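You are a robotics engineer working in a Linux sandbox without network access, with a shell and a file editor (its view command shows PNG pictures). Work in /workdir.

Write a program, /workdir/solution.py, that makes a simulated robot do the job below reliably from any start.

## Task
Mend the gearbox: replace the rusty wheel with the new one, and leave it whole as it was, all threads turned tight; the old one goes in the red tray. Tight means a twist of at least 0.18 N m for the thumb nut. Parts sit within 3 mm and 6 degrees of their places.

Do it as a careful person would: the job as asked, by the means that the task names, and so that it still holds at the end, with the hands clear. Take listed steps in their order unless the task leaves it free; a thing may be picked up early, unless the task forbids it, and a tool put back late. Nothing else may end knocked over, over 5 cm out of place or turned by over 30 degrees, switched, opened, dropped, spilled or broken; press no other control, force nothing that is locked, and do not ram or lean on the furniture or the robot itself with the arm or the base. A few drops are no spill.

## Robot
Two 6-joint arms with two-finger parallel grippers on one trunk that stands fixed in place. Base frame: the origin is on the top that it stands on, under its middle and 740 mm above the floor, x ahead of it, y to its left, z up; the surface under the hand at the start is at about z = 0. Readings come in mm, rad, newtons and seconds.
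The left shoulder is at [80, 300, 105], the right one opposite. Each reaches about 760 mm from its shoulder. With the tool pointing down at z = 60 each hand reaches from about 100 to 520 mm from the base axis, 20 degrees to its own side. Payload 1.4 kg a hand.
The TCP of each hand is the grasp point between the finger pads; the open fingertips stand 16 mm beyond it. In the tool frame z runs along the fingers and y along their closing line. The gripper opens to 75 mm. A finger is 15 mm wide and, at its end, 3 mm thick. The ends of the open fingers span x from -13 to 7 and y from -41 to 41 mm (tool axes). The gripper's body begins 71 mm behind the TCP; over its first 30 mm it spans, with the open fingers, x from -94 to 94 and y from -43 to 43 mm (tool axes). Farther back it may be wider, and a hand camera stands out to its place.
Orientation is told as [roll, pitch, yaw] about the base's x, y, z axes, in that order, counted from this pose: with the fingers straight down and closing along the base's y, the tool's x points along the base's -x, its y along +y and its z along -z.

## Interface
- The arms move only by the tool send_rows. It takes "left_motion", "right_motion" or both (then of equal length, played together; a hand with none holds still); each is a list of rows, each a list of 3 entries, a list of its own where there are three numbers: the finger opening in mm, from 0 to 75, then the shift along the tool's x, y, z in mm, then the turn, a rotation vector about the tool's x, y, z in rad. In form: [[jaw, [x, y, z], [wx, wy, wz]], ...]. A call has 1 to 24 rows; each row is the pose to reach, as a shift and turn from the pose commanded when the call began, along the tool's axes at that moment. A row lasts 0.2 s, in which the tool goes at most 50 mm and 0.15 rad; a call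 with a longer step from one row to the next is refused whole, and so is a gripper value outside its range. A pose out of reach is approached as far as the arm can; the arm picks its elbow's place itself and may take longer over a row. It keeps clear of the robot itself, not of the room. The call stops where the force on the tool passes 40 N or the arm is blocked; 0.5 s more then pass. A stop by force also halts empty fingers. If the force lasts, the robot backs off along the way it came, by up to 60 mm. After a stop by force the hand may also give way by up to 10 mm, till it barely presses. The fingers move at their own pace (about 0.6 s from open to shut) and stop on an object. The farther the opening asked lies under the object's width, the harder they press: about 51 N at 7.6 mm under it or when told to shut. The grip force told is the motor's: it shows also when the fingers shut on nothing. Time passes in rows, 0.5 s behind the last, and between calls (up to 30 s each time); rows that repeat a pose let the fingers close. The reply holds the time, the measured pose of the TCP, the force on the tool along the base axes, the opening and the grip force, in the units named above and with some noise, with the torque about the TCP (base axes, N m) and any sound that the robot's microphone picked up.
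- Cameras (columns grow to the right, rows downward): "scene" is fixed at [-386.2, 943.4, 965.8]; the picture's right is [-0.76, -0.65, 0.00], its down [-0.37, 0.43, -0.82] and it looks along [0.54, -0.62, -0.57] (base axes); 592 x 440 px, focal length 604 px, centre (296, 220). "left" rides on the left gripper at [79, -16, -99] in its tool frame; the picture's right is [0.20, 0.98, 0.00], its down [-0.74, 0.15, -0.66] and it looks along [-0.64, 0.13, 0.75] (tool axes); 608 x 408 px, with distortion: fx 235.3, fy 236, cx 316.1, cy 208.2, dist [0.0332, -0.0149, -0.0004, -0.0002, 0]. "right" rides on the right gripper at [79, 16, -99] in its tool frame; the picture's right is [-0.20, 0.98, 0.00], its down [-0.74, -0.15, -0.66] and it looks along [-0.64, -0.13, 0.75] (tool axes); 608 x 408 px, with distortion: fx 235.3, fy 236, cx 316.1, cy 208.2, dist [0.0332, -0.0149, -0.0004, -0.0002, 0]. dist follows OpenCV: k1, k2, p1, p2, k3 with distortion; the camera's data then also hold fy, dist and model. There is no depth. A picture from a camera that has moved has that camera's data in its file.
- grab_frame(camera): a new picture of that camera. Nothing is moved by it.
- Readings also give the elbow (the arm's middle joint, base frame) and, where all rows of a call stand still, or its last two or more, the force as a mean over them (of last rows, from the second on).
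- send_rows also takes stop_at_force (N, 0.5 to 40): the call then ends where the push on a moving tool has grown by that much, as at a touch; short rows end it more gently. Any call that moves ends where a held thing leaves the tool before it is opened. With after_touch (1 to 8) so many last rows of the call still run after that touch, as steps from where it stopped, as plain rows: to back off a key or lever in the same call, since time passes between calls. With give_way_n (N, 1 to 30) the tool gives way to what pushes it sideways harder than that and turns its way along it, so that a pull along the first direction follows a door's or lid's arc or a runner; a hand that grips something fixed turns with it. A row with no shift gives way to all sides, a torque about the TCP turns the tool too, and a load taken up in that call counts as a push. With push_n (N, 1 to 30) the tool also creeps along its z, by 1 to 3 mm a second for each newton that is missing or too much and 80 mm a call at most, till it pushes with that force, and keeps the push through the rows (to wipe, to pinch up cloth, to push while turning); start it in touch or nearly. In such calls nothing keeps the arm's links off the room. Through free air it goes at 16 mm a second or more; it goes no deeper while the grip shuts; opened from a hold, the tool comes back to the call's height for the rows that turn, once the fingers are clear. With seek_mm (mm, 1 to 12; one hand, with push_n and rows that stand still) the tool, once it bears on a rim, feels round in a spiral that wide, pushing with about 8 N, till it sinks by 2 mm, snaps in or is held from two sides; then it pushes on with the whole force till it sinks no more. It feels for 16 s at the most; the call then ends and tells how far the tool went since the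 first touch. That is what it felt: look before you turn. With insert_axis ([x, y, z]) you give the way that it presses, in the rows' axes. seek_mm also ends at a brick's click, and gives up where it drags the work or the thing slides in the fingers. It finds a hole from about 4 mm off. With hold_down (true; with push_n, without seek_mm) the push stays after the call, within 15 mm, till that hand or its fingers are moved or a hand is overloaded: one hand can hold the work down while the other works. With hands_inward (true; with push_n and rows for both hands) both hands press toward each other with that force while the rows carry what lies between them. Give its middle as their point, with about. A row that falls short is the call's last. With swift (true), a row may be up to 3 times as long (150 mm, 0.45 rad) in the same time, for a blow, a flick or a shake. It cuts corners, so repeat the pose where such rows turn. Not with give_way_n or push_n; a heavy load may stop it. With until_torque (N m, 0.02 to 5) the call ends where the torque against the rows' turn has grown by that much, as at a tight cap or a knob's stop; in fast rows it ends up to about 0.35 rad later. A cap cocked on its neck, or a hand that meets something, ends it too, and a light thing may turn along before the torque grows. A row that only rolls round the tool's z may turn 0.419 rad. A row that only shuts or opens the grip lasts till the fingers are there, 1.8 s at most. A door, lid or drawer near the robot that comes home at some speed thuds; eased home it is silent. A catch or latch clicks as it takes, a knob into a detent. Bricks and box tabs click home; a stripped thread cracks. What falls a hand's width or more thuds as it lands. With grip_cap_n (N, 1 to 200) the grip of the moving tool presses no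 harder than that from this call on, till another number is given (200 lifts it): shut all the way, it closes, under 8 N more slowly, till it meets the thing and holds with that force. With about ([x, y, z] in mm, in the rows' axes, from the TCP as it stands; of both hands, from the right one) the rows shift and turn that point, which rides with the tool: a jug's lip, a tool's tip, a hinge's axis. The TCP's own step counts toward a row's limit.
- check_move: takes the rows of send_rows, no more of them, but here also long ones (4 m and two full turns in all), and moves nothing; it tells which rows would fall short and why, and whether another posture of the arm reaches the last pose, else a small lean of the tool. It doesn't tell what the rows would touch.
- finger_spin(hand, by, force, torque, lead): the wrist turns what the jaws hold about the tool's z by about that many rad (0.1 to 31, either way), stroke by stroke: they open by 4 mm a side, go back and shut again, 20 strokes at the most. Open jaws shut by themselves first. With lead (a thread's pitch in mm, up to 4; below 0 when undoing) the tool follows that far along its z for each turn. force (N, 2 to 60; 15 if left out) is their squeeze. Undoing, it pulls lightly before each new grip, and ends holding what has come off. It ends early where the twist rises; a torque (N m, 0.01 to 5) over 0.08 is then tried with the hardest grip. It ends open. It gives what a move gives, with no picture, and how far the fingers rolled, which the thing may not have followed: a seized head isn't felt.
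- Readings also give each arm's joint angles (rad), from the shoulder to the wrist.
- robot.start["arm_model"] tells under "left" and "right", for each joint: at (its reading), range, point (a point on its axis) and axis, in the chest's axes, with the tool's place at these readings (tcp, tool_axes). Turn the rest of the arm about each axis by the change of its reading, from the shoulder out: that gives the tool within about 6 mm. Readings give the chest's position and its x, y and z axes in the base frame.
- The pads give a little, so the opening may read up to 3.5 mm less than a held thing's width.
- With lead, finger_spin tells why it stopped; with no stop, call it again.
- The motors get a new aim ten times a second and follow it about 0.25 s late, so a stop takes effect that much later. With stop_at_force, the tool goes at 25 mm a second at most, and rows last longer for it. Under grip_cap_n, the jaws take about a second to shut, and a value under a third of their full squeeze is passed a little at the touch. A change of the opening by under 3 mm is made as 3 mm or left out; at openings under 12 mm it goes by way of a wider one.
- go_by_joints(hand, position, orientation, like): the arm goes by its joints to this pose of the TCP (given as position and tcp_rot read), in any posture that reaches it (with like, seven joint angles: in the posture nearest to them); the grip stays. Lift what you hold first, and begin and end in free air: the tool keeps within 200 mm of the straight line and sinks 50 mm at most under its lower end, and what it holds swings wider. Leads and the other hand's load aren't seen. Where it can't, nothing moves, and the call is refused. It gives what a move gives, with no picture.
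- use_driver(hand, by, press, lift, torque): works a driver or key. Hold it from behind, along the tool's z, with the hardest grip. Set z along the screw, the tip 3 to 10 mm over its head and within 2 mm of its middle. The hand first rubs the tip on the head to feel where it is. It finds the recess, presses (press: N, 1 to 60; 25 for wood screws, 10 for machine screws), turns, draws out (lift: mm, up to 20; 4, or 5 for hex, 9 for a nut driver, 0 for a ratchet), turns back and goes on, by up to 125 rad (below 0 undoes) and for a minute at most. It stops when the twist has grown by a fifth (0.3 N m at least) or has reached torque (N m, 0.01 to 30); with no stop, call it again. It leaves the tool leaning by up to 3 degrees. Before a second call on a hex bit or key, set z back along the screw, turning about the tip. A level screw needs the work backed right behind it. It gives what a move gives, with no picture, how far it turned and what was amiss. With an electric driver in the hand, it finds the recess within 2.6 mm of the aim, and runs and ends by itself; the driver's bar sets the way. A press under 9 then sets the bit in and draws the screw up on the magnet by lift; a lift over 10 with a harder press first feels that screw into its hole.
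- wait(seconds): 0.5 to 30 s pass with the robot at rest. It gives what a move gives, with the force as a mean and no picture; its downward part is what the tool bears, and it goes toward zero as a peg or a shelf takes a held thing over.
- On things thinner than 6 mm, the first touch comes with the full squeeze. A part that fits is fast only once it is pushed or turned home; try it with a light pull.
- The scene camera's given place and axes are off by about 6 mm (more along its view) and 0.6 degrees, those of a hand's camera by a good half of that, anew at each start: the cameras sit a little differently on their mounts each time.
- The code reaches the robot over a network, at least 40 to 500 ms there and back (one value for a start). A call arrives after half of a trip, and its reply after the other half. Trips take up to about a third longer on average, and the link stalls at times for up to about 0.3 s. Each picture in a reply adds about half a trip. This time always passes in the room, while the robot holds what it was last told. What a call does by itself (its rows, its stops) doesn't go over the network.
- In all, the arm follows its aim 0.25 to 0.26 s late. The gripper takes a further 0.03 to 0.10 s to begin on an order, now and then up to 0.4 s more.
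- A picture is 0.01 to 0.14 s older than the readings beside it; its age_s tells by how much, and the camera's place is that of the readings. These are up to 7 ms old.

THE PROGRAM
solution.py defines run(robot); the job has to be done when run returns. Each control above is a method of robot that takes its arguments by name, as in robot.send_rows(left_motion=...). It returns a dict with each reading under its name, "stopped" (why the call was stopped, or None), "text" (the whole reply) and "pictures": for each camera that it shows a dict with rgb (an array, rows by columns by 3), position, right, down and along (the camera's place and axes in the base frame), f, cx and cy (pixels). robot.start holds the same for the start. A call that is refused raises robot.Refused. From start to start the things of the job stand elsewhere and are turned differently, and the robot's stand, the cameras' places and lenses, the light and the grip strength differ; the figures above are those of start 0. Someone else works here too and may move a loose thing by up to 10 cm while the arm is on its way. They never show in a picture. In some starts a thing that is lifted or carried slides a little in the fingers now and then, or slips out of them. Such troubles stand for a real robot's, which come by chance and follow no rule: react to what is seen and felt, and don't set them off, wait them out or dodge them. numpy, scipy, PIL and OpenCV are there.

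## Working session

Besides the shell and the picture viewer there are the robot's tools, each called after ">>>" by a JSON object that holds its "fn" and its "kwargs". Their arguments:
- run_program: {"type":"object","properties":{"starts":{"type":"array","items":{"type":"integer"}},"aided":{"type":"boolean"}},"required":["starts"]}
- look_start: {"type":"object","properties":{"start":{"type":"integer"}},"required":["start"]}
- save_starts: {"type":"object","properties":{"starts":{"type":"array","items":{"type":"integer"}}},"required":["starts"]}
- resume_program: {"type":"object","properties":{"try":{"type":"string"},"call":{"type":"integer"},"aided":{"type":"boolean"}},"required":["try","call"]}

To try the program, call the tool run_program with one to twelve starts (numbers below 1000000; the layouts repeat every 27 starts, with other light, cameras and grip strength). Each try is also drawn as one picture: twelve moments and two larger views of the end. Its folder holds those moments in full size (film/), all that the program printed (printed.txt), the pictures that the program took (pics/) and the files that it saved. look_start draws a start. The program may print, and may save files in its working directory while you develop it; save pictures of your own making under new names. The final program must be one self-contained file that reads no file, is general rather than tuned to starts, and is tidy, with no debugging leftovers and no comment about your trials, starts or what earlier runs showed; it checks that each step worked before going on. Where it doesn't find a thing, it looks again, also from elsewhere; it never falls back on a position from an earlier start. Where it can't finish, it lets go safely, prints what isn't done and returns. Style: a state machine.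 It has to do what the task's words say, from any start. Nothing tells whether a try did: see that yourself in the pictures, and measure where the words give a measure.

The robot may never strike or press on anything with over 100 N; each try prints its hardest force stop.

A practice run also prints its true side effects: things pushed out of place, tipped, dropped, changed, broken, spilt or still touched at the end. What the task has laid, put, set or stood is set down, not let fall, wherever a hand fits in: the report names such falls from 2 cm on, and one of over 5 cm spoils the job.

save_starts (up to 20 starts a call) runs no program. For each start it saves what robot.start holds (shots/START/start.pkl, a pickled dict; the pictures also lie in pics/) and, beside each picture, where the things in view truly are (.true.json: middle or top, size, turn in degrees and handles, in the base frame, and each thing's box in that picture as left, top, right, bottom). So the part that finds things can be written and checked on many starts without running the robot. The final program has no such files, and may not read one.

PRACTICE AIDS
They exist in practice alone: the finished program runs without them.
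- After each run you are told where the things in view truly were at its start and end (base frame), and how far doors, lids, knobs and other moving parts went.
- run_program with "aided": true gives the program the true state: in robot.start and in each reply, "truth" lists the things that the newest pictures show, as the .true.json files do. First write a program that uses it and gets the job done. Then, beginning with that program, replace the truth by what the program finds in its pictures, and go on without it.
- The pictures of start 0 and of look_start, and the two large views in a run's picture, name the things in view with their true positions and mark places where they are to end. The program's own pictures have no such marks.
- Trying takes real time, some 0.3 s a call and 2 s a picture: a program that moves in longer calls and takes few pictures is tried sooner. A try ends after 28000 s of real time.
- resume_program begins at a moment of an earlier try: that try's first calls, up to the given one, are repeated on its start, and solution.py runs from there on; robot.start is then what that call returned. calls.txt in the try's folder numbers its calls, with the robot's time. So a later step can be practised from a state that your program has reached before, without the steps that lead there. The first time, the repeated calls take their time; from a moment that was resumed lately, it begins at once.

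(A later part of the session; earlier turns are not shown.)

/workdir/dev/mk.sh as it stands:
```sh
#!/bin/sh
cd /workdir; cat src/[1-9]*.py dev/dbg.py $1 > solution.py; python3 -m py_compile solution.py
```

View /tmp/g.png

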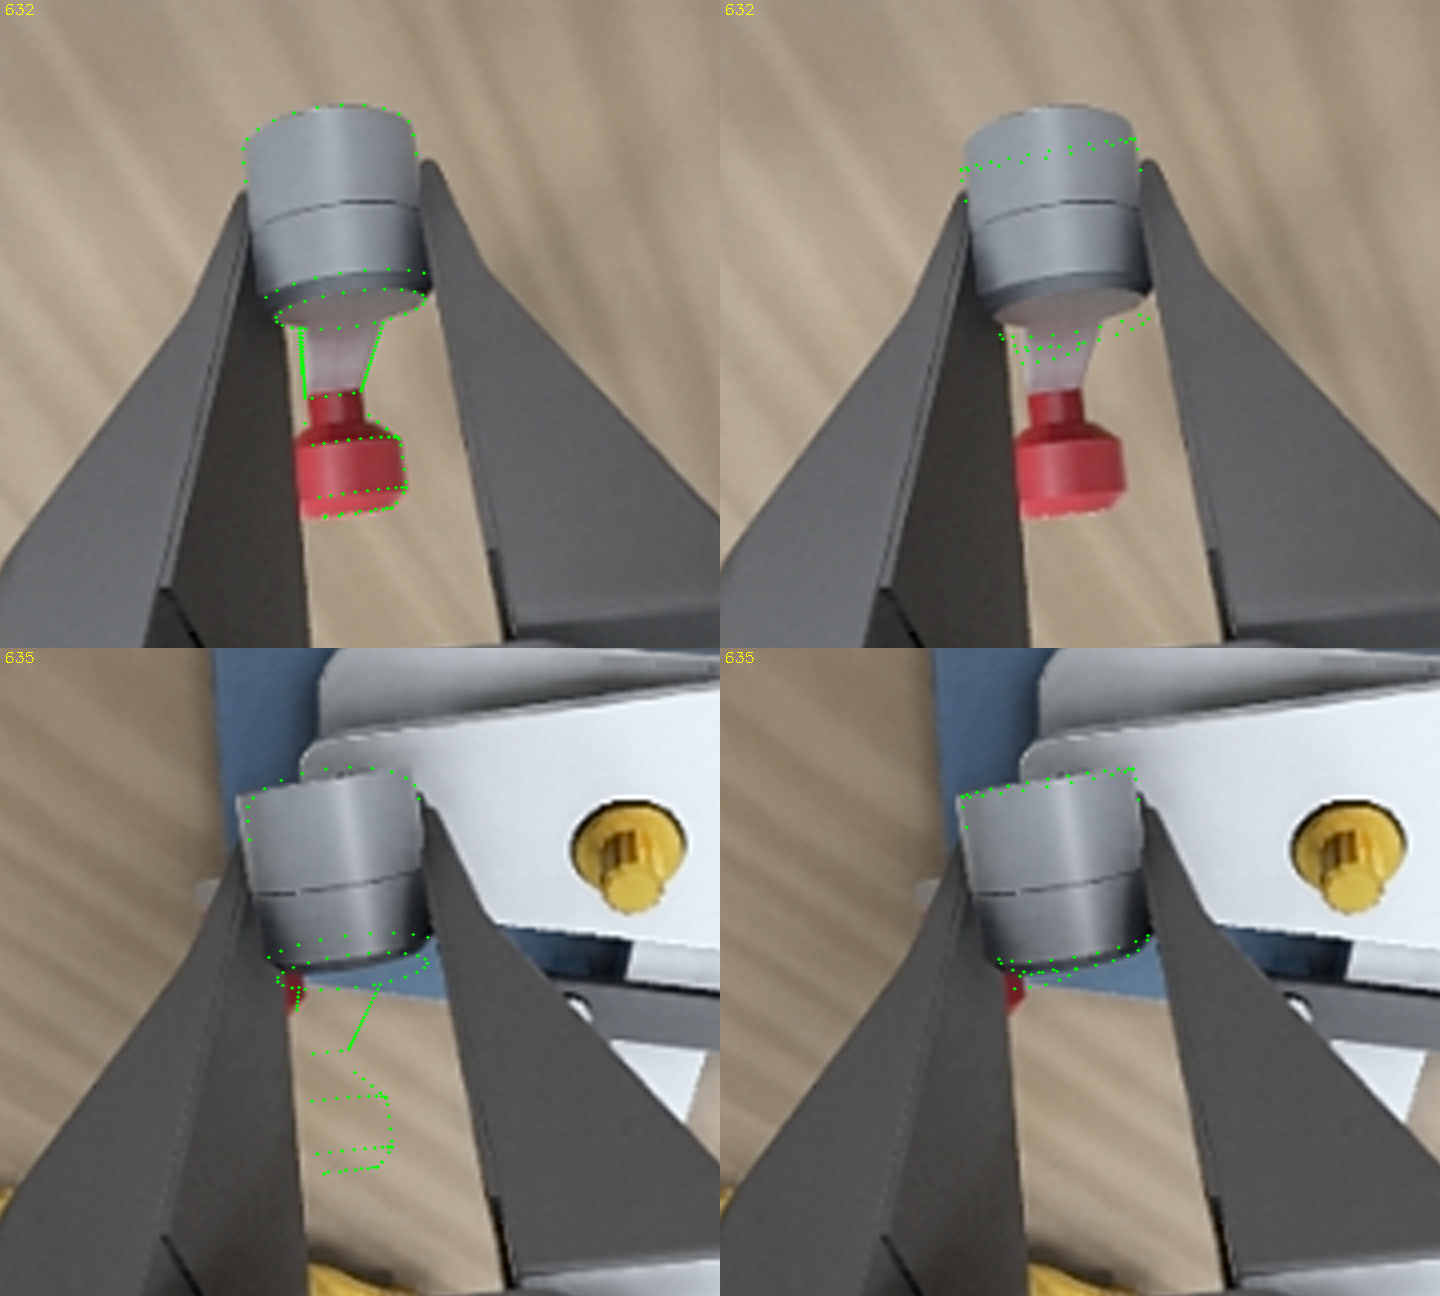

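```bash
cd /workdir && cp -r src bak/src_032 && cat src/[1-9]*.py > solution.py && python3 -m py_compile solution.py && awk 'length>120' solution.py | wc -l; grep -nE "open\(|pickle|truth|DBG|import " solution.py
```

```text
0
7:from collections import Counter
8:from contextlib import suppress
9:from enum import Enum
10:from functools import cached_property, lru_cache
11:from itertools import product
13:import cv2
14:import numpy as np
15:from scipy.spatial.transform import Rotation
1290:def in_the_open(tool):
1352:            if in_the_open(tool) and hand.reaches(tool):
1619:                if room > 14 and abs(hand.roll(tool)) < 1.6 and hand.radius(tool) > 205 and in_the_open(tool):
```

>>> {"fn": "run_program", "kwargs": {"starts": [112,113,114,115,116,117,118,119,120,121,122,123]}}

```text
start 112: the program ran to its end; ended at 1261 s after 640 calls; force stops 0; side effects: none; picture: runs/032_start112/film.png
truly, at the start (base frame, mm): gearbox housing middle [284.0, 46.0, 29.0], turned -111.0 degrees; new wheel middle [433.0, 267.0, 17.0], turned -7.0 degrees; gear cover middle [241.0, 62.0, 53.0], turned -111.0 degrees; thumb nut middle [275.0, 129.0, 55.0], turned -111.0 degrees; thumb nut middle [223.0, -10.0, 55.0], turned -111.0 degrees; crank middle [288.0, 21.0, 76.0], turned -96.0 degrees; rusty wheel middle [256.0, 79.0, 45.0], turned -111.0 degrees; scrap top [396.0, -238.0, 4.0], turned -97.0 degrees; red tray middle [396.0, -238.0, 16.0], turned -97.0 degrees; green parts tray middle [357.0, 387.0, 6.0], turned -87.0 degrees; opener leaflet middle [595.0, 402.0, 133.0], turned -91.0 degrees; yellow t-shirt middle [568.0, 67.0, 38.0], its own corners (two of the hem, then the upper outer ends) [[653.0, 56.0, 2.0], [563.0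, 40.0, 2.0], [550.0, 167.0, 1.0], [625.0, -8.0, 2.0]], the middle of its top edge [479.0, 127.0, 1.0], 17% lying open
truly, at the end (base frame, mm): gearbox housing middle [284.0, 46.0, 29.0], turned -111.0 degrees; new wheel middle [256.0, 79.0, 45.0], turned -51.0 degrees; gear cover middle [240.0, 62.0, 53.0], turned -111.0 degrees; thumb nut middle [275.0, 129.0, 55.0], turned -76.0 degrees; thumb nut middle [223.0, -10.0, 55.0], turned -111.0 degrees; crank middle [288.0, 22.0, 76.0], turned -95.0 degrees; rusty wheel middle [396.0, -239.0, 21.0], turned -119.0 degrees; scrap top [396.0, -238.0, 4.0], turned -97.0 degrees; green parts tray middle [357.0, 387.0, 6.0], turned -87.0 degrees; red tray middle [396.0, -238.0, 16.0], turned -97.0 degrees; opener leaflet middle [595.0, 402.0, 133.0], turned -91.0 degrees
The gearbox is mended.

start 113: the program ran to its end; ended at 1200 s after 628 calls; force stops 0; side effects: none; picture: runs/032_start113/film.png
truly, at the start (base frame, mm): gearbox housing middle [282.0, -30.0, 29.0], turned -137.0 degrees; brass gear middle [241.0, -16.0, 46.0], turned -122.0 degrees; new wheel middle [382.0, 333.0, 17.0], turned -54.0 degrees; gear cover middle [251.0, 4.0, 53.0], turned -137.0 degrees; thumb nut middle [202.0, -52.0, 55.0], turned -137.0 degrees; crank middle [274.0, -54.0, 76.0], turned -122.0 degrees; scrap top [369.0, -352.0, 4.0], turned -69.0 degrees; red tray middle [369.0, -352.0, 16.0], turned -69.0 degrees; green parts tray middle [355.0, 238.0, 6.0], turned -91.0 degrees; opener leaflet middle [582.0, 325.0, 133.0], turned -89.0 degrees; yellow t-shirt middle [568.0, -33.0, 38.0], its own corners (two of the hem, then the upper outer ends) [[653.0, -44.0, 2.0], [563.0, -60.0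, 2.0], [550.0, 67.0, 1.0], [625.0, -108.0, 2.0]], the middle of its top edge [479.0, 27.0, 1.0], 17% lying open; ring nut middle [500.0, 488.0, -268.0], turned -90.0 degrees; grey parts tray middle [555.0, 413.0, -275.0], turned -90.0 degrees
truly, at the end (base frame, mm): gearbox housing middle [282.0, -30.0, 29.0], turned -137.0 degrees; brass gear middle [241.0, -16.0, 46.0], turned -122.0 degrees; new wheel middle [272.0, 13.0, 45.0], turned -107.0 degrees; gear cover middle [251.0, 4.0, 53.0], turned -138.0 degrees; thumb nut middle [311.0, 48.0, 55.0], turned -101.0 degrees; thumb nut middle [202.0, -52.0, 55.0], turned 49.0 degrees; crank middle [275.0, -53.0, 76.0], turned -122.0 degrees; rusty wheel middle [371.0, -344.0, 21.0], turned -148.0 degrees; scrap top [369.0, -352.0, 4.0], turned -69.0 degrees; red tray middle [369.0, -352.0, 16.0], turned -69.0 degrees; green parts tray middle [355.0, 238.0, 6.0], turned -91.0 degrees; opener leaflet middle [582.0, 325.0, 133.0], turned -89.0 degrees
The gearbox is mended.

start 114: the program ran to its end; ended at 1202 s after 663 calls; force stops 0; side effects: none; picture: runs/032_start114/film.png
truly, at the start (base frame, mm): gearbox housing middle [292.0, -25.0, 29.0], turned -104.0 degrees; new wheel middle [444.0, 206.0, 17.0], turned 35.0 degrees; gear cover middle [248.0, -13.0, 53.0], turned -104.0 degrees; thumb nut middle [274.0, 56.0, 55.0], turned -104.0 degrees; thumb nut middle [237.0, -87.0, 55.0], turned -104.0 degrees; crank middle [298.0, -49.0, 76.0], turned -89.0 degrees; rusty wheel middle [261.0, 5.0, 45.0], turned -104.0 degrees; scrap top [431.0, -283.0, 4.0], turned -117.0 degrees; red tray middle [431.0, -283.0, 16.0], turned -117.0 degrees; green parts tray middle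 [340.0, 260.0, 6.0], turned -90.0 degrees; opener leaflet middle [612.0, 356.0, 133.0], turned -91.0 degrees; yellow t-shirt middle [568.0, -33.0, 38.0], its own corners (two of the hem, then the upper outer ends) [[653.0, -44.0, 2.0], [563.0, -60.0, 2.0], [550.0, 67.0, 1.0], [625.0, -108.0, 2.0]], the middle of its top edge [479.0, 27.0, 1.0], 17% lying open
truly, at the end (base frame, mm): gearbox housing middle [292.0, -25.0, 29.0], turned -104.0 degrees; brass gear middle [251.0, -36.0, 46.0], turned -89.0 degrees; new wheel middle [261.0, 5.0, 45.0], turned 15.0 degrees; gear cover middle [248.0, -14.0, 53.0], turned -104.0 degrees; thumb nut middle [274.0, 56.0, 55.0], turned -123.0 degrees; rusty wheel middle [431.0, -294.0, 21.0], turned -120.0 degrees; scrap top [431.0, -283.0, 4.0], turned -117.0 degrees; green parts tray middle [340.0, 260.0, 6.0], turned -90.0 degrees; red tray middle [431.0, -283.0, 16.0], turned -117.0 degrees; opener leaflet middle [612.0, 356.0, 133.0], turned -91.0 degrees
The gearbox is mended.

start 115: the program ran to its end; ended at 1383 s after 793 calls; force stops 0; side effects: none; picture: runs/032_start115/film.png
truly, at the start (base frame, mm): gearbox housing middle [285.0, -21.0, 29.0], turned -56.0 degrees; new wheel middle [394.0, 276.0, 25.0], turned -59.0 degrees; gear cover middle [248.0, -46.0, 53.0], turned -56.0 degrees; thumb nut middle [213.0, 20.0, 55.0], turned -56.0 degrees; thumb nut middle [296.0, -103.0, 55.0], turned -56.0 degrees; crank middle [308.0, -32.0, 76.0], turned -41.0 degrees; rusty wheel middle [242.0, -24.0, 45.0], turned -56.0 degrees; scrap top [344.0, -307.0, 4.0], turned -102.0 degrees; green parts tray middle [365.0, 287.0, 6.0], turned -79.0 degrees; red tray middle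 [344.0, -307.0, 16.0], turned -102.0 degrees; opener leaflet middle [585.0, 359.0, 133.0], turned -95.0 degrees; yellow t-shirt middle [568.0, -33.0, 38.0], its own corners (two of the hem, then the upper outer ends) [[653.0, -44.0, 2.0], [563.0, -60.0, 2.0], [550.0, 67.0, 1.0], [625.0, -108.0, 2.0]], the middle of its top edge [479.0, 27.0, 1.0], 17% lying open
truly, at the end (base frame, mm): gearbox housing middle [286.0, -21.0, 29.0], turned -56.0 degrees; brass gear middle [266.0, -59.0, 46.0], turned -41.0 degrees; new wheel middle [243.0, -24.0, 45.0], turned -25.0 degrees; gear cover middle [248.0, -46.0, 53.0], turned -56.0 degrees; thumb nut middle [213.0, 20.0, 55.0], turned 94.0 degrees; thumb nut middle [296.0, -103.0, 55.0], turned 100.0 degrees; crank middle [308.0, -31.0, 76.0], turned -40.0 degrees; rusty wheel middle [340.0, -314.0, 21.0], turned -120.0 degrees; scrap top [344.0, -307.0, 4.0], turned -102.0 degrees; red tray middle [344.0, -307.0, 16.0], turned -102.0 degrees; green parts tray middle [365.0, 287.0, 6.0], turned -79.0 degrees; opener leaflet middle [585.0, 359.0, 133.0], turned -95.0 degrees
Trouble with 'put the cover back': the cover doesn't go on.
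The gearbox is mended.

start 116: the program ran to its end; ended at 1266 s after 636 calls; force stops 0; side effects: none; picture: runs/032_start116/film.png
truly, at the start (base frame, mm): gearbox housing middle [265.0, -17.0, 29.0], turned -106.0 degrees; new wheel middle [209.0, 177.0, 17.0], turned 11.0 degrees; gear cover middle [221.0, -5.0, 53.0], turned -106.0 degrees; thumb nut middle [249.0, 64.0, 55.0], turned -106.0 degrees; thumb nut middle [208.0, -78.0, 55.0], turned -106.0 degrees; crank middle [270.0, -41.0, 76.0], turned -91.0 degrees; rusty wheel middle [234.0, 14.0, 45.0], turned -106.0 degrees; scrap top [367.0, -283.0, 4.0], turned -67.0 degrees; red tray middle [367.0, -283.0, 16.0], turned -67.0 degrees; green parts tray middle [350.0, 227.0, 6.0], turned -81.0 degrees; opener leaflet middle [545.0, 412.0, 133.0], turned -91.0 degrees; yellow t-shirt middle [518.0, 17.0, 38.0], its own corners (two of the hem, then the upper outer ends) [[603.0, 6.0, 2.0], [513.0, -10.0, 2.0], [500.0, 117.0, 1.0], [575.0, -58.0, 2.0]], the middle of its top edge [429.0, 77.0, 1.0], 17% lying open
truly, at the end (base frame, mm): gearbox housing middle [265.0, -17.0, 29.0], turned -106.0 degrees; brass gear middle [223.0, -27.0, 46.0], turned -91.0 degrees; new wheel middle [235.0, 14.0, 45.0], turned 14.0 degrees; gear cover middle [221.0, -5.0, 53.0], turned -106.0 degrees; thumb nut middle [249.0, 64.0, 55.0], turned -127.0 degrees; thumb nut middle [208.0, -78.0, 55.0], turned 15.0 degrees; crank middle [271.0, -41.0, 76.0], turned -90.0 degrees; rusty wheel middle [364.0, -283.0, 21.0], turned -119.0 degrees; scrap top [367.0, -283.0, 4.0], turned -67.0 degrees; red tray middle [367.0, -283.0, 16.0], turned -67.0 degrees; green parts tray middle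 [350.0, 227.0, 6.0], turned -81.0 degrees; opener leaflet middle [545.0, 412.0, 133.0], turned -91.0 degrees
The gearbox is mended.

start 117: the program ran to its end; ended at 1191 s after 641 calls; force stops 0; side effects: none; picture: runs/032_start117/film.png
truly, at the start (base frame, mm): gearbox housing middle [191.0, -30.0, 29.0], turned -86.0 degrees; new wheel middle [157.0, 158.0, 17.0], turned 66.0 degrees; gear cover middle [145.0, -33.0, 53.0], turned -86.0 degrees; thumb nut middle [149.0, 41.0, 55.0], turned -86.0 degrees; thumb nut middle [158.0, -106.0, 55.0], turned -86.0 degrees; crank middle [204.0, -51.0, 76.0], turned -71.0 degrees; rusty wheel middle [152.0, -11.0, 45.0], turned -86.0 degrees; scrap top [358.0, -297.0, 4.0], turned -106.0 degrees; red tray middle [358.0, -297.0, 16.0], turned -106.0 degrees; opener leaflet middle [534.0, 337.0, 133.0], turned -99.0 degrees; green parts tray middle [298.0, 232.0, 6.0], turned -63.0 degrees; yellow t-shirt middle [518.0, -33.0, 38.0], its own corners (two of the hem, then the upper outer ends) [[603.0, -44.0, 2.0], [513.0, -60.0, 2.0], [500.0, 67.0, 1.0], [575.0, -108.0, 2.0]], the middle of its top edge [429.0, 27.0, 1.0], 17% lying open
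truly, at the end (base frame, mm): gearbox housing middle [191.0, -30.0, 29.0], turned -86.0 degrees; new wheel middle [152.0, -11.0, 45.0], turned 96.0 degrees; gear cover middle [145.0, -33.0, 53.0], turned -86.0 degrees; thumb nut middle [149.0, 41.0, 55.0], turned -171.0 degrees; thumb nut middle [158.0, -106.0, 55.0], turned 147.0 degrees; crank middle [205.0, -52.0, 76.0], turned -72.0 degrees; rusty wheel middle [359.0, -292.0, 21.0], turned -120.0 degrees; scrap top [358.0, -297.0, 4.0], turned -106.0 degrees; red tray middle [358.0, -297.0, 16.0], turned -106.0 degrees; green parts tray middle [298.0, 232.0, 6.0], turned -63.0 degrees; opener leaflet middle [534.0, 337.0, 133.0], turned -99.0 degrees; yellow t-shirt middle [518.0, -33.0, 38.0], its own corners (two of the hem, then the upper outer ends) [[603.0, -44.0, 2.0], [513.0, -60.0, 2.0], [500.0, 67.0, 1.0], [575.0, -108.0, 2.0]], the middle of its top edge [429.0, 27.0, 1.0], 17% lying open
The gearbox is mended.

start 118: the program ran to its end; ended at 700 s after 353 calls; force stops 0; side effects: none; picture: runs/032_start118/film.png
truly, at the start (base frame, mm): gearbox housing middle [284.0, -11.0, 29.0], turned -74.0 degrees; new wheel middle [233.0, 315.0, 17.0], turned 155.0 degrees; gear cover middle [240.0, -23.0, 53.0], turned -74.0 degrees; thumb nut middle [228.0, 50.0, 55.0], turned -74.0 degrees; thumb nut middle [268.0, -92.0, 55.0], turned -74.0 degrees; crank middle [302.0, -29.0, 76.0], turned -59.0 degrees; rusty wheel middle [242.0, 0.0, 45.0], turned -74.0 degrees; scrap top [336.0, -300.0, 4.0], turned -83.0 degrees; red tray middle [336.0, -300.0, 16.0], turned -83.0 degrees; green parts tray middle [429.0, 226.0, 6.0], turned -96.0 degrees; opener leaflet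 middle [616.0, 404.0, 133.0], turned -90.0 degrees; yellow t-shirt middle [568.0, 17.0, 38.0], its own corners (two of the hem, then the upper outer ends) [[653.0, 6.0, 2.0], [563.0, -10.0, 2.0], [550.0, 117.0, 1.0], [625.0, -58.0, 2.0]], the middle of its top edge [479.0, 77.0, 1.0], 17% lying open
truly, at the end (base frame, mm): gearbox housing middle [284.0, -11.0, 29.0], turned -74.0 degrees; brass gear middle [254.0, -41.0, 46.0], turned -60.0 degrees; new wheel middle [233.0, 315.0, 17.0], turned 155.0 degrees; gear cover middle [172.0, -75.0, 20.0], turned -64.0 degrees; thumb nut middle [350.0, 100.0, 9.0], turned -135.0 degrees; thumb nut middle [239.0, -197.0, 9.0], turned -108.0 degrees; crank middle [295.0, 239.0, 19.0], turned -17.0 degrees; rusty wheel middle [242.0, -1.0, 45.0], turned -74.0 degrees; scrap top [336.0, -300.0, 4.0], turned -83.0 degrees; red tray middle [336.0, -300.0, 16.0], turned -83.0 degrees; green parts tray middle [429.0, 226.0, 6.0], turned -96.0 degrees; opener leaflet middle [616.0, 404.0, 133.0], turned -90.0 degrees
Trouble with 'take off the cover': there is no room for the cover.
Trouble with 'take off the cover': there is no room for the cover.
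Trouble with 'take off the cover': there is no room for the cover.
Trouble with 'take off the cover': there is no room for the cover.
Trouble with 'take off the cover': there is no room for the cover.
Trouble with 'take off the cover': there is no room for the cover.
Not done: take off the cover; put the rusty wheel in the red tray; put in the new wheel; put the cover back; turn the thumb nuts on tight; put the crank back; look the work over.

start 119: the program ran to its end; ended at 1027 s after 436 calls; force stops 0; side effects: none; picture: runs/032_start119/film.png
truly, at the start (base frame, mm): gearbox housing middle [323.0, -159.0, 29.0], turned -77.0 degrees; gear cover middle [278.0, -169.0, 53.0], turned -77.0 degrees; thumb nut middle [269.0, -96.0, 55.0], turned -77.0 degrees; thumb nut middle [303.0, -240.0, 55.0], turned -77.0 degrees; crank middle [340.0, -177.0, 76.0], turned -62.0 degrees; rusty wheel middle [281.0, -147.0, 45.0], turned -77.0 degrees; scrap top [415.0, -430.0, 4.0], turned -52.0 degrees; red tray middle [415.0, -430.0, 16.0], turned -52.0 degrees; opener leaflet middle [613.0, 239.0, 133.0], turned -90.0 degrees; green parts tray middle [397.0, 98.0, 6.0], turned -89.0 degrees; yellow t-shirt middle [568.0, -133.0, 38.0], its own corners (two of the hem, then the upper outer ends) [[653.0, -144.0, 2.0], [563.0, -160.0, 2.0], [550.0, -33.0, 1.0], [625.0, -208.0, 2.0]], the middle of its top edge [479.0, -73.0, 1.0], 17% lying open
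truly, at the end (base frame, mm): gearbox housing middle [323.0, -159.0, 29.0], turned -77.0 degrees; brass gear middle [291.0, -188.0, 46.0], turned -61.0 degrees; new wheel middle [223.0, 231.0, 17.0], turned -99.0 degrees; gear cover middle [174.0, 55.0, 12.0], turned -16.0 degrees; thumb nut middle [112.0, -104.0, 9.0], turned 33.0 degrees; thumb nut middle [304.0, -345.0, 9.0], turned -24.0 degrees; crank middle [258.0, -425.0, 19.0], turned -150.0 degrees; rusty wheel middle [409.0, -436.0, 21.0], turned -121.0 degrees; scrap top [415.0, -430.0, 4.0], turned -52.0 degrees; red tray middle [415.0, -430.0, 16.0], turned -52.0 degrees; green parts tray middle [397.0, 98.0, 6.0], turned -89.0 degrees; opener leaflet middle [613.0, 239.0, 133.0], turned -90.0 degrees; yellow t-shirt middle [568.0, -133.0, 38.0], its own corners (two of the hem, then the upper outer ends) [[653.0, -144.0, 2.0], [563.0, -160.0, 2.0], [550.0, -33.0, 1.0], [625.0, -208.0, 2.0]], the middle of its top edge [479.0, -73.0, 1.0], 17% lying open
Trouble with 'put in the new wheel': the fingers don't get round the new wheel.
Trouble with 'put in the new wheel': the fingers don't get round the new wheel.
Trouble with 'put in the new wheel': the fingers don't get round the new wheel.
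Trouble with 'put in the new wheel': the fingers don't get round the new wheel.
Trouble with 'put in the new wheel': the fingers don't get round the new wheel.
Trouble with 'put in the new wheel': the fingers don't get round the new wheel.
Not done: put in the new wheel; put the cover back; turn the thumb nuts on tight; put the crank back; look the work over.

start 120: the program ran to its end; ended at 1136 s after 601 calls; force stops 0; side effects: none; picture: runs/032_start120/film.png
truly, at the start (base frame, mm): gearbox housing middle [233.0, -61.0, 29.0], turned -107.0 degrees; new wheel middle [214.0, 231.0, 17.0], turned -88.0 degrees; gear cover middle [190.0, -47.0, 53.0], turned -107.0 degrees; thumb nut middle [220.0, 21.0, 55.0], turned -107.0 degrees; thumb nut middle [175.0, -120.0, 55.0], turned -107.0 degrees; crank middle [238.0, -86.0, 76.0], turned -92.0 degrees; rusty wheel middle [204.0, -30.0, 45.0], turned -107.0 degrees; scrap top [409.0, -333.0, 4.0], turned -111.0 degrees; red tray middle [409.0, -333.0, 16.0], turned -111.0 degrees; green parts tray middle [340.0, 250.0, 6.0], turned -106.0 degrees; opener leaflet middle [602.0, 367.0, 133.0], turned -88.0 degrees; yellow t-shirt middle [568.0, -33.0, 38.0], its own corners (two of the hem, then the upper outer ends) [[653.0, -44.0, 2.0], [563.0, -60.0, 2.0], [550.0, 67.0, 1.0], [625.0, -108.0, 2.0]], the middle of its top edge [479.0, 27.0, 1.0], 17% lying open; ring nut middle [500.0, 488.0, -268.0], turned -90.0 degrees; glass crate middle [220.0, 413.0, -261.0], turned -90.0 degrees; grey parts tray middle [555.0, 413.0, -275.0], turned -90.0 degrees
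truly, at the end (base frame, mm): gearbox housing middle [233.0, -61.0, 29.0], turned -108.0 degrees; brass gear middle [191.0, -70.0, 46.0], turned -92.0 degrees; new wheel middle [204.0, -30.0, 45.0], turned -138.0 degrees; gear cover middle [190.0, -47.0, 53.0], turned -108.0 degrees; thumb nut middle [220.0, 21.0, 55.0], turned -91.0 degrees; thumb nut middle [175.0, -120.0, 55.0], turned 56.0 degrees; crank middle [238.0, -84.0, 76.0], turned -91.0 degrees; rusty wheel middle [403.0, -330.0, 21.0], turned -118.0 degrees; scrap top [409.0, -333.0, 4.0], turned -111.0 degrees; red tray middle [409.0, -333.0, 16.0], turned -111.0 degrees; green parts tray middle [340.0, 250.0, 6.0], turned -106.0 degrees; opener leaflet middle [602.0, 367.0, 133.0], turned -88.0 degrees; glass crate middle [220.0, 413.0, -261.0], turned -90.0 degrees
The gearbox is mended.

start 121: the program ran to its end; ended at 724 s after 358 calls; force stops 0; side effects: none; picture: runs/032_start121/film.png
truly, at the start (base frame, mm): gearbox housing middle [304.0, -162.0, 29.0], turned -104.0 degrees; new wheel middle [437.0, 33.0, 17.0], turned 91.0 degrees; gear cover middle [260.0, -151.0, 53.0], turned -104.0 degrees; thumb nut middle [250.0, -225.0, 55.0], turned -104.0 degrees; crank middle [311.0, -186.0, 76.0], turned -89.0 degrees; scrap top [400.0, -442.0, 4.0], turned -74.0 degrees; red tray middle [400.0, -442.0, 16.0], turned -74.0 degrees; green parts tray middle [397.0, 142.0, 6.0], turned -85.0 degrees; opener leaflet middle [601.0, 212.0, 133.0], turned -88.0 degrees; yellow t-shirt middle [568.0, -133.0, 38.0], its own corners (two of the hem, then the upper outer ends) [[653.0, -144.0, 2.0], [563.0, -160.0, 2.0], [550.0, -33.0, 1.0], [625.0, -208.0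, 2.0]], the middle of its top edge [479.0, -73.0, 1.0], 17% lying open
truly, at the end (base frame, mm): gearbox housing middle [304.0, -162.0, 29.0], turned -104.0 degrees; brass gear middle [263.0, -174.0, 46.0], turned -89.0 degrees; new wheel middle [437.0, 33.0, 17.0], turned 91.0 degrees; gear cover middle [260.0, -151.0, 53.0], turned -104.0 degrees; thumb nut middle [285.0, -347.0, 9.0], turned 3.0 degrees; crank middle [411.0, -311.0, 19.0], turned -88.0 degrees; rusty wheel middle [273.0, -132.0, 45.0], turned -104.0 degrees; scrap top [400.0, -442.0, 4.0], turned -74.0 degrees; red tray middle [400.0, -442.0, 16.0], turned -74.0 degrees; green parts tray middle [397.0, 142.0, 6.0], turned -85.0 degrees; yellow t-shirt middle [568.0, -133.0, 38.0], its own corners (two of the hem, then the upper outer ends) [[653.0, -144.0, 2.0], [563.0, -160.0, 2.0], [550.0, -33.0, 1.0], [625.0, -208.0, 2.0]], the middle of its top edge [479.0, -73.0, 1.0], 17% lying open; opener leaflet middle [601.0, 212.0, 133.0], turned -88.0 degrees
Trouble with 'take off the thumb nuts': there is no room for the thumb nut.
Trouble with 'take off the thumb nuts': there is no room for the thumb nut.
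Trouble with 'take off the thumb nuts': there is no room for the thumb nut.
Trouble with 'take off the thumb nuts': there is no room for the thumb nut.
Trouble with 'take off the thumb nuts': there is no room for the thumb nut.
Trouble with 'take off the thumb nuts': there is no room for the thumb nut.
Not done: take off the thumb nuts; take off the cover; put the rusty wheel in the red tray; put in the new wheel; put the cover back; turn the thumb nuts on tight; put the crank back; look the work over.

start 122: the program ran to its end; ended at 981 s after 453 calls; force stops 0; side effects: none; picture: runs/032_start122/film.png
truly, at the start (base frame, mm): gearbox housing middle [329.0, 12.0, 29.0], turned -90.0 degrees; new wheel middle [214.0, 344.0, 17.0], turned 120.0 degrees; gear cover middle [283.0, 13.0, 53.0], turned -90.0 degrees; thumb nut middle [292.0, 86.0, 55.0], turned -90.0 degrees; thumb nut middle [291.0, -62.0, 55.0], turned -90.0 degrees; crank middle [341.0, -10.0, 76.0], turned -75.0 degrees; rusty wheel middle [292.0, 34.0, 45.0], turned -90.0 degrees; scrap top [428.0, -235.0, 4.0], turned -68.0 degrees; green parts tray middle [356.0, 241.0, 6.0], turned -102.0 degrees; red tray middle [428.0, -235.0, 16.0], turned -68.0 degrees; opener leaflet middle [582.0, 307.0, 133.0], turned -88.0 degrees; yellow t-shirt middle [568.0, -33.0, 38.0], its own corners (two of the hem, then the upper outer ends) [[653.0, -44.0, 2.0], [563.0, -60.0, 2.0], [550.0, 67.0, 1.0], [625.0, -108.0, 2.0]], the middle of its top edge [479.0, 27.0, 1.0], 17% lying open
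truly, at the end (base frame, mm): gearbox housing middle [329.0, 12.0, 29.0], turned -90.0 degrees; brass gear middle [291.0, -9.0, 46.0], turned -76.0 degrees; new wheel middle [291.0, 34.0, 45.0], turned 58.0 degrees; gear cover middle [357.0, -396.0, 12.0], turned -58.0 degrees; thumb nut middle [178.0, 467.0, 9.0], turned -84.0 degrees; thumb nut middle [275.0, -188.0, 9.0], turned -65.0 degrees; crank middle [130.0, 39.0, 19.0], turned -178.0 degrees; rusty wheel middle [425.0, -236.0, 21.0], turned -118.0 degrees; scrap top [428.0, -235.0, 4.0], turned -68.0 degrees; green parts tray middle [356.0, 241.0, 6.0], turned -102.0 degrees; red tray middle [428.0, -235.0, 16.0], turned -68.0 degrees; opener leaflet middle [582.0, 307.0, 133.0], turned -88.0 degrees
Trouble with 'put the cover back': there is no room for the cover.
Trouble with 'put the cover back': there is no room for the cover.
Trouble with 'put the cover back': there is no room for the cover.
Trouble with 'put the cover back': there is no room for the cover.
Trouble with 'put the cover back': there is no room for the cover.
Trouble with 'put the cover back': there is no room for the cover.
Not done: put the cover back; turn the thumb nuts on tight; put the crank back; look the work over.

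start 123: the program ran to its end; ended at 1407 s after 754 calls; force stops 0; side effects: none; picture: runs/032_start123/film.png
truly, at the start (base frame, mm): gearbox housing middle [245.0, 35.0, 29.0], turned -84.0 degrees; new wheel middle [397.0, 247.0, 27.0], turned -57.0 degrees; gear cover middle [199.0, 30.0, 53.0], turned -84.0 degrees; thumb nut middle [199.0, 104.0, 55.0], turned -84.0 degrees; thumb nut middle [216.0, -43.0, 55.0], turned -84.0 degrees; crank middle [259.0, 14.0, 76.0], turned -69.0 degrees; rusty wheel middle [205.0, 52.0, 45.0], turned -84.0 degrees; scrap top [440.0, -199.0, 4.0], turned -75.0 degrees; green parts tray middle [368.0, 260.0, 6.0], turned -93.0 degrees; red tray middle [440.0, -199.0, 16.0], turned -75.0 degrees; opener leaflet middle [574.0, 382.0, 133.0], turned -84.0 degrees; yellow t-shirt middle [568.0, -33.0, 38.0], its own corners (two of the hem, then the upper outer ends) [[653.0, -44.0, 2.0], [563.0, -60.0, 2.0], [550.0, 67.0, 1.0], [625.0, -108.0, 2.0]], the middle of its top edge [479.0, 27.0, 1.0], 17% lying open
truly, at the end (base frame, mm): gearbox housing middle [245.0, 35.0, 29.0], turned -84.0 degrees; new wheel middle [205.0, 52.0, 45.0], turned 6.0 degrees; gear cover middle [200.0, 30.0, 53.0], turned -84.0 degrees; thumb nut middle [199.0, 104.0, 55.0], turned -162.0 degrees; thumb nut middle [216.0, -43.0, 55.0], turned 60.0 degrees; crank middle [259.0, 13.0, 76.0], turned -70.0 degrees; rusty wheel middle [436.0, -201.0, 21.0], turned -90.0 degrees; scrap top [440.0, -199.0, 4.0], turned -75.0 degrees; green parts tray middle [368.0, 260.0, 6.0], turned -93.0 degrees; red tray middle [440.0, -199.0, 16.0], turned -75.0 degrees; opener leaflet middle [574.0, 382.0, 133.0], turned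 -84.0 degrees
Trouble with 'take off the cover': the cover has slipped out.
Trouble with 'put in the new wheel': the new wheel has slipped out.
Trouble with 'put in the new wheel': the new wheel has slipped out.
The gearbox is mended.
```

```bash
cd /workdir && sh dev/mk.sh && python3 - <<'E'
import cv2,numpy as np
ims=[cv2.imread(f'/workdir/runs/032_start{n}/film.png')[600:1000,40:640] for n in (118,119,121,122)]
cv2.imwrite('/tmp/g.png',np.vstack([np.hstack(ims[:2]),np.hstack(ims[2:])]))
E
```

```text
(no output)
```

View /tmp/g.png

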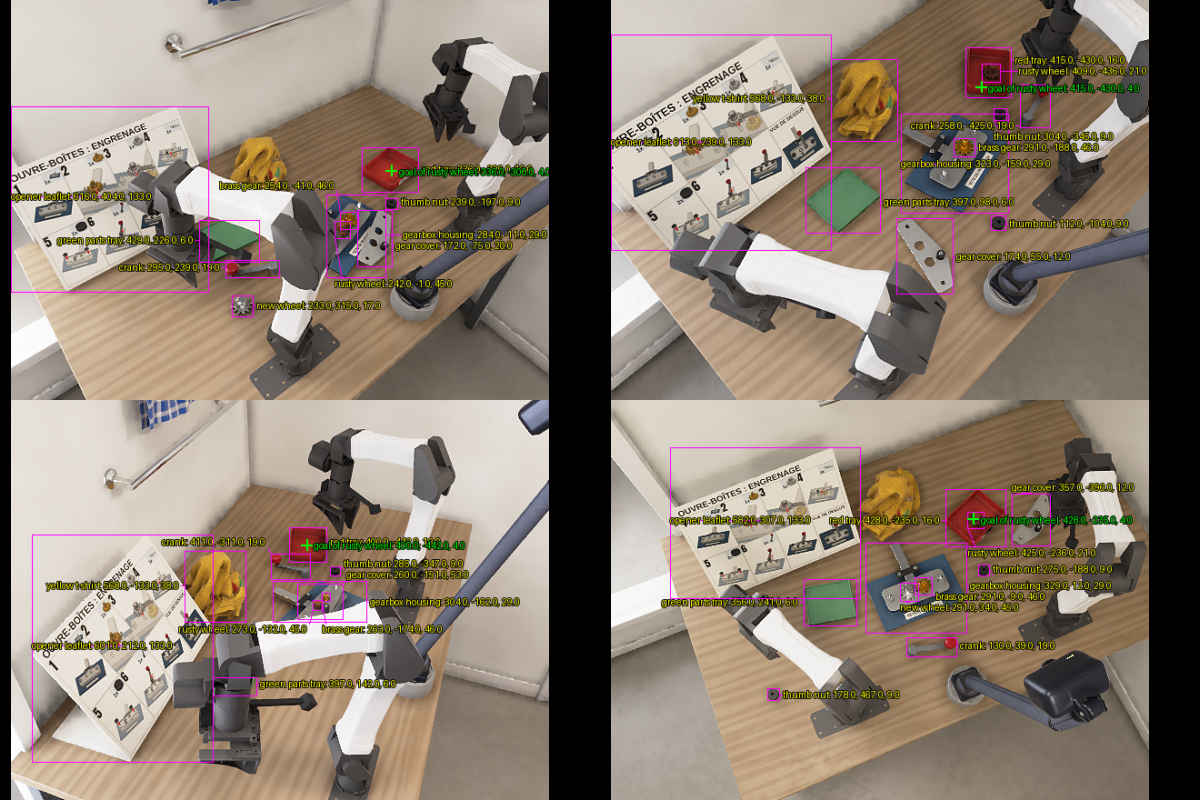

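>>> {"fn": "run_program", "kwargs": {"starts": [118,119,121,122], "aided": true}}

```text
start 118: the program ran to its end; ended at 1136 s after 610 calls; force stops 0; side effects: none; picture: runs/033_start118/film.png
truly, at the start (base frame, mm): gearbox housing middle [284.0, -11.0, 29.0], turned -74.0 degrees; new wheel middle [233.0, 315.0, 17.0], turned 155.0 degrees; gear cover middle [240.0, -23.0, 53.0], turned -74.0 degrees; thumb nut middle [228.0, 50.0, 55.0], turned -74.0 degrees; thumb nut middle [268.0, -92.0, 55.0], turned -74.0 degrees; crank middle [302.0, -29.0, 76.0], turned -59.0 degrees; rusty wheel middle [242.0, 0.0, 45.0], turned -74.0 degrees; scrap top [336.0, -300.0, 4.0], turned -83.0 degrees; red tray middle [336.0, -300.0, 16.0], turned -83.0 degrees; green parts tray middle [429.0, 226.0, 6.0], turned -96.0 degrees; opener leaflet middle [616.0, 404.0, 133.0], turned -90.0 degrees; yellow t-shirt middle [568.0, 17.0, 38.0], its own corners (two of the hem, then the upper outer ends) [[653.0, 6.0, 2.0], [563.0, -10.0, 2.0], [550.0, 117.0, 1.0], [625.0, -58.0, 2.0]], the middle of its top edge [479.0, 77.0, 1.0], 17% lying open
truly, at the end (base frame, mm): gearbox housing middle [284.0, -11.0, 29.0], turned -74.0 degrees; new wheel middle [242.0, -1.0, 45.0], turned 135.0 degrees; gear cover middle [240.0, -23.0, 53.0], turned -74.0 degrees; thumb nut middle [228.0, 50.0, 55.0], turned -132.0 degrees; thumb nut middle [268.0, -92.0, 55.0], turned 4.0 degrees; crank middle [302.0, -29.0, 76.0], turned -60.0 degrees; rusty wheel middle [333.0, -312.0, 21.0], turned -122.0 degrees; scrap top [336.0, -300.0, 4.0], turned -83.0 degrees; red tray middle [336.0, -300.0, 16.0], turned -83.0 degrees; green parts tray middle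 [429.0, 226.0, 6.0], turned -96.0 degrees; opener leaflet middle [616.0, 404.0, 133.0], turned -90.0 degrees
[610] The gearbox is mended.
[610] END 1136.2

start 119: the program ran to its end; ended at 1009 s after 446 calls; force stops 0; side effects: none; picture: runs/033_start119/film.png
truly, at the start (base frame, mm): gearbox housing middle [323.0, -159.0, 29.0], turned -77.0 degrees; gear cover middle [278.0, -169.0, 53.0], turned -77.0 degrees; thumb nut middle [269.0, -96.0, 55.0], turned -77.0 degrees; thumb nut middle [303.0, -240.0, 55.0], turned -77.0 degrees; crank middle [340.0, -177.0, 76.0], turned -62.0 degrees; rusty wheel middle [281.0, -147.0, 45.0], turned -77.0 degrees; scrap top [415.0, -430.0, 4.0], turned -52.0 degrees; red tray middle [415.0, -430.0, 16.0], turned -52.0 degrees; opener leaflet middle [613.0, 239.0, 133.0], turned -90.0 degrees; green parts tray middle [397.0, 98.0, 6.0], turned -89.0 degrees; yellow t-shirt middle [568.0, -133.0, 38.0], its own corners (two of the hem, then the upper outer ends) [[653.0, -144.0, 2.0], [563.0, -160.0, 2.0], [550.0, -33.0, 1.0], [625.0, -208.0, 2.0]], the middle of its top edge [479.0, -73.0, 1.0], 17% lying open
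truly, at the end (base frame, mm): gearbox housing middle [323.0, -159.0, 29.0], turned -77.0 degrees; brass gear middle [291.0, -189.0, 46.0], turned -61.0 degrees; new wheel middle [223.0, 231.0, 17.0], turned -100.0 degrees; gear cover middle [154.0, 74.0, 12.0], turned 59.0 degrees; thumb nut middle [112.0, -103.0, 9.0], turned 47.0 degrees; thumb nut middle [305.0, -344.0, 9.0], turned 5.0 degrees; crank middle [258.0, -424.0, 19.0], turned -150.0 degrees; rusty wheel middle [410.0, -436.0, 21.0], turned -120.0 degrees; scrap top [415.0, -430.0, 4.0], turned -52.0 degrees; red tray middle [415.0, -430.0, 16.0], turned -52.0 degrees; green parts tray middle [397.0, 98.0, 6.0], turned -89.0 degrees; opener leaflet middle [613.0, 239.0, 133.0], turned -90.0 degrees; yellow t-shirt middle [568.0, -133.0, 38.0], its own corners (two of the hem, then the upper outer ends) [[653.0, -144.0, 2.0], [563.0, -160.0, 2.0], [550.0, -33.0, 1.0], [625.0, -208.0, 2.0]], the middle of its top edge [479.0, -73.0, 1.0], 17% lying open
[293] Trouble with 'put in the new wheel': the fingers have missed the new wheel.
[324] Trouble with 'put in the new wheel': the fingers don't get round the new wheel.
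[354] Trouble with 'put in the new wheel': the fingers don't get round the new wheel.
[384] Trouble with 'put in the new wheel': the fingers don't get round the new wheel.
[414] Trouble with 'put in the new wheel': the fingers don't get round the new wheel.
[444] Trouble with 'put in the new wheel': the fingers don't get round the new wheel.
[446] Not done: put in the new wheel; put the cover back; turn the thumb nuts on tight; put the crank back; look the work over.
[446] END 1009.3

start 121: the program ran to its end; ended at 722 s after 366 calls; force stops 0; side effects: none; picture: runs/033_start121/film.png
truly, at the start (base frame, mm): gearbox housing middle [304.0, -162.0, 29.0], turned -104.0 degrees; new wheel middle [437.0, 33.0, 17.0], turned 91.0 degrees; gear cover middle [260.0, -151.0, 53.0], turned -104.0 degrees; thumb nut middle [250.0, -225.0, 55.0], turned -104.0 degrees; crank middle [311.0, -186.0, 76.0], turned -89.0 degrees; scrap top [400.0, -442.0, 4.0], turned -74.0 degrees; red tray middle [400.0, -442.0, 16.0], turned -74.0 degrees; green parts tray middle [397.0, 142.0, 6.0], turned -85.0 degrees; opener leaflet middle [601.0, 212.0, 133.0], turned -88.0 degrees; yellow t-shirt middle [568.0, -133.0, 38.0], its own corners (two of the hem, then the upper outer ends) [[653.0, -144.0, 2.0], [563.0, -160.0, 2.0], [550.0, -33.0, 1.0], [625.0, -208.0, 2.0]], the middle of its top edge [479.0, -73.0, 1.0], 17% lying open
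truly, at the end (base frame, mm): gearbox housing middle [304.0, -162.0, 29.0], turned -104.0 degrees; brass gear middle [263.0, -173.0, 46.0], turned -89.0 degrees; new wheel middle [437.0, 33.0, 17.0], turned 91.0 degrees; gear cover middle [217.0, -40.0, 42.0], turned -23.0 degrees; thumb nut middle [109.0, -30.0, 9.0], turned 77.0 degrees; thumb nut middle [286.0, -332.0, 9.0], turned 180.0 degrees; crank middle [413.0, -297.0, 19.0], turned -72.0 degrees; rusty wheel middle [273.0, -132.0, 45.0], turned -104.0 degrees; scrap top [400.0, -442.0, 4.0], turned -74.0 degrees; red tray middle [400.0, -442.0, 16.0], turned -74.0 degrees; green parts tray middle [397.0, 142.0, 6.0], turned -85.0 degrees; yellow t-shirt middle [568.0, -133.0, 38.0], its own corners (two of the hem, then the upper outer ends) [[653.0, -144.0, 2.0], [563.0, -160.0, 2.0], [550.0, -33.0, 1.0], [625.0, -208.0, 2.0]], the middle of its top edge [479.0, -73.0, 1.0], 17% lying open; opener leaflet middle [601.0, 212.0, 133.0], turned -88.0 degrees
[240] Trouble with 'take off the cover': there is no room for the cover.
[256] Trouble with 'take off the cover': there is no room for the cover.
[272] Trouble with 'take off the cover': there is no room for the cover.
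[288] Trouble with 'take off the cover': there is no room for the cover.
[304] Trouble with 'take off the cover': there is no room for the cover.
[320] Trouble with 'take off the cover': there is no room for the cover.
[366] Not done: take off the cover; put the rusty wheel in the red tray; put in the new wheel; put the cover back; turn the thumb nuts on tight; put the crank back; look the work over.
[366] END 722.2

start 122: the program ran to its end; ended at 1395 s after 627 calls; force stops 0; side effects: none; picture: runs/033_start122/film.png
truly, at the start (base frame, mm): gearbox housing middle [329.0, 12.0, 29.0], turned -90.0 degrees; new wheel middle [214.0, 344.0, 17.0], turned 120.0 degrees; gear cover middle [283.0, 13.0, 53.0], turned -90.0 degrees; thumb nut middle [292.0, 86.0, 55.0], turned -90.0 degrees; thumb nut middle [291.0, -62.0, 55.0], turned -90.0 degrees; crank middle [341.0, -10.0, 76.0], turned -75.0 degrees; rusty wheel middle [292.0, 34.0, 45.0], turned -90.0 degrees; scrap top [428.0, -235.0, 4.0], turned -68.0 degrees; green parts tray middle [356.0, 241.0, 6.0], turned -102.0 degrees; red tray middle [428.0, -235.0, 16.0], turned -68.0 degrees; opener leaflet middle [582.0, 307.0, 133.0], turned -88.0 degrees; yellow t-shirt middle [568.0, -33.0, 38.0], its own corners (two of the hem, then the upper outer ends) [[653.0, -44.0, 2.0], [563.0, -60.0, 2.0], [550.0, 67.0, 1.0], [625.0, -108.0, 2.0]], the middle of its top edge [479.0, 27.0, 1.0], 17% lying open
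truly, at the end (base frame, mm): gearbox housing middle [329.0, 12.0, 29.0], turned -90.0 degrees; new wheel middle [292.0, 33.0, 45.0], turned 59.0 degrees; gear cover middle [284.0, 13.0, 53.0], turned -91.0 degrees; thumb nut middle [292.0, 86.0, 55.0], turned -174.0 degrees; thumb nut middle [291.0, -62.0, 55.0], turned -109.0 degrees; crank middle [341.0, -10.0, 76.0], turned -75.0 degrees; rusty wheel middle [426.0, -237.0, 21.0], turned -118.0 degrees; scrap top [428.0, -235.0, 4.0], turned -68.0 degrees; green parts tray middle [356.0, 241.0, 6.0], turned -102.0 degrees; red tray middle [428.0, -235.0, 16.0], turned -68.0 degrees; opener leaflet middle [582.0, 307.0, 133.0], turned -88.0 degrees
[627] The gearbox is mended.
[627] END 1395.2
```

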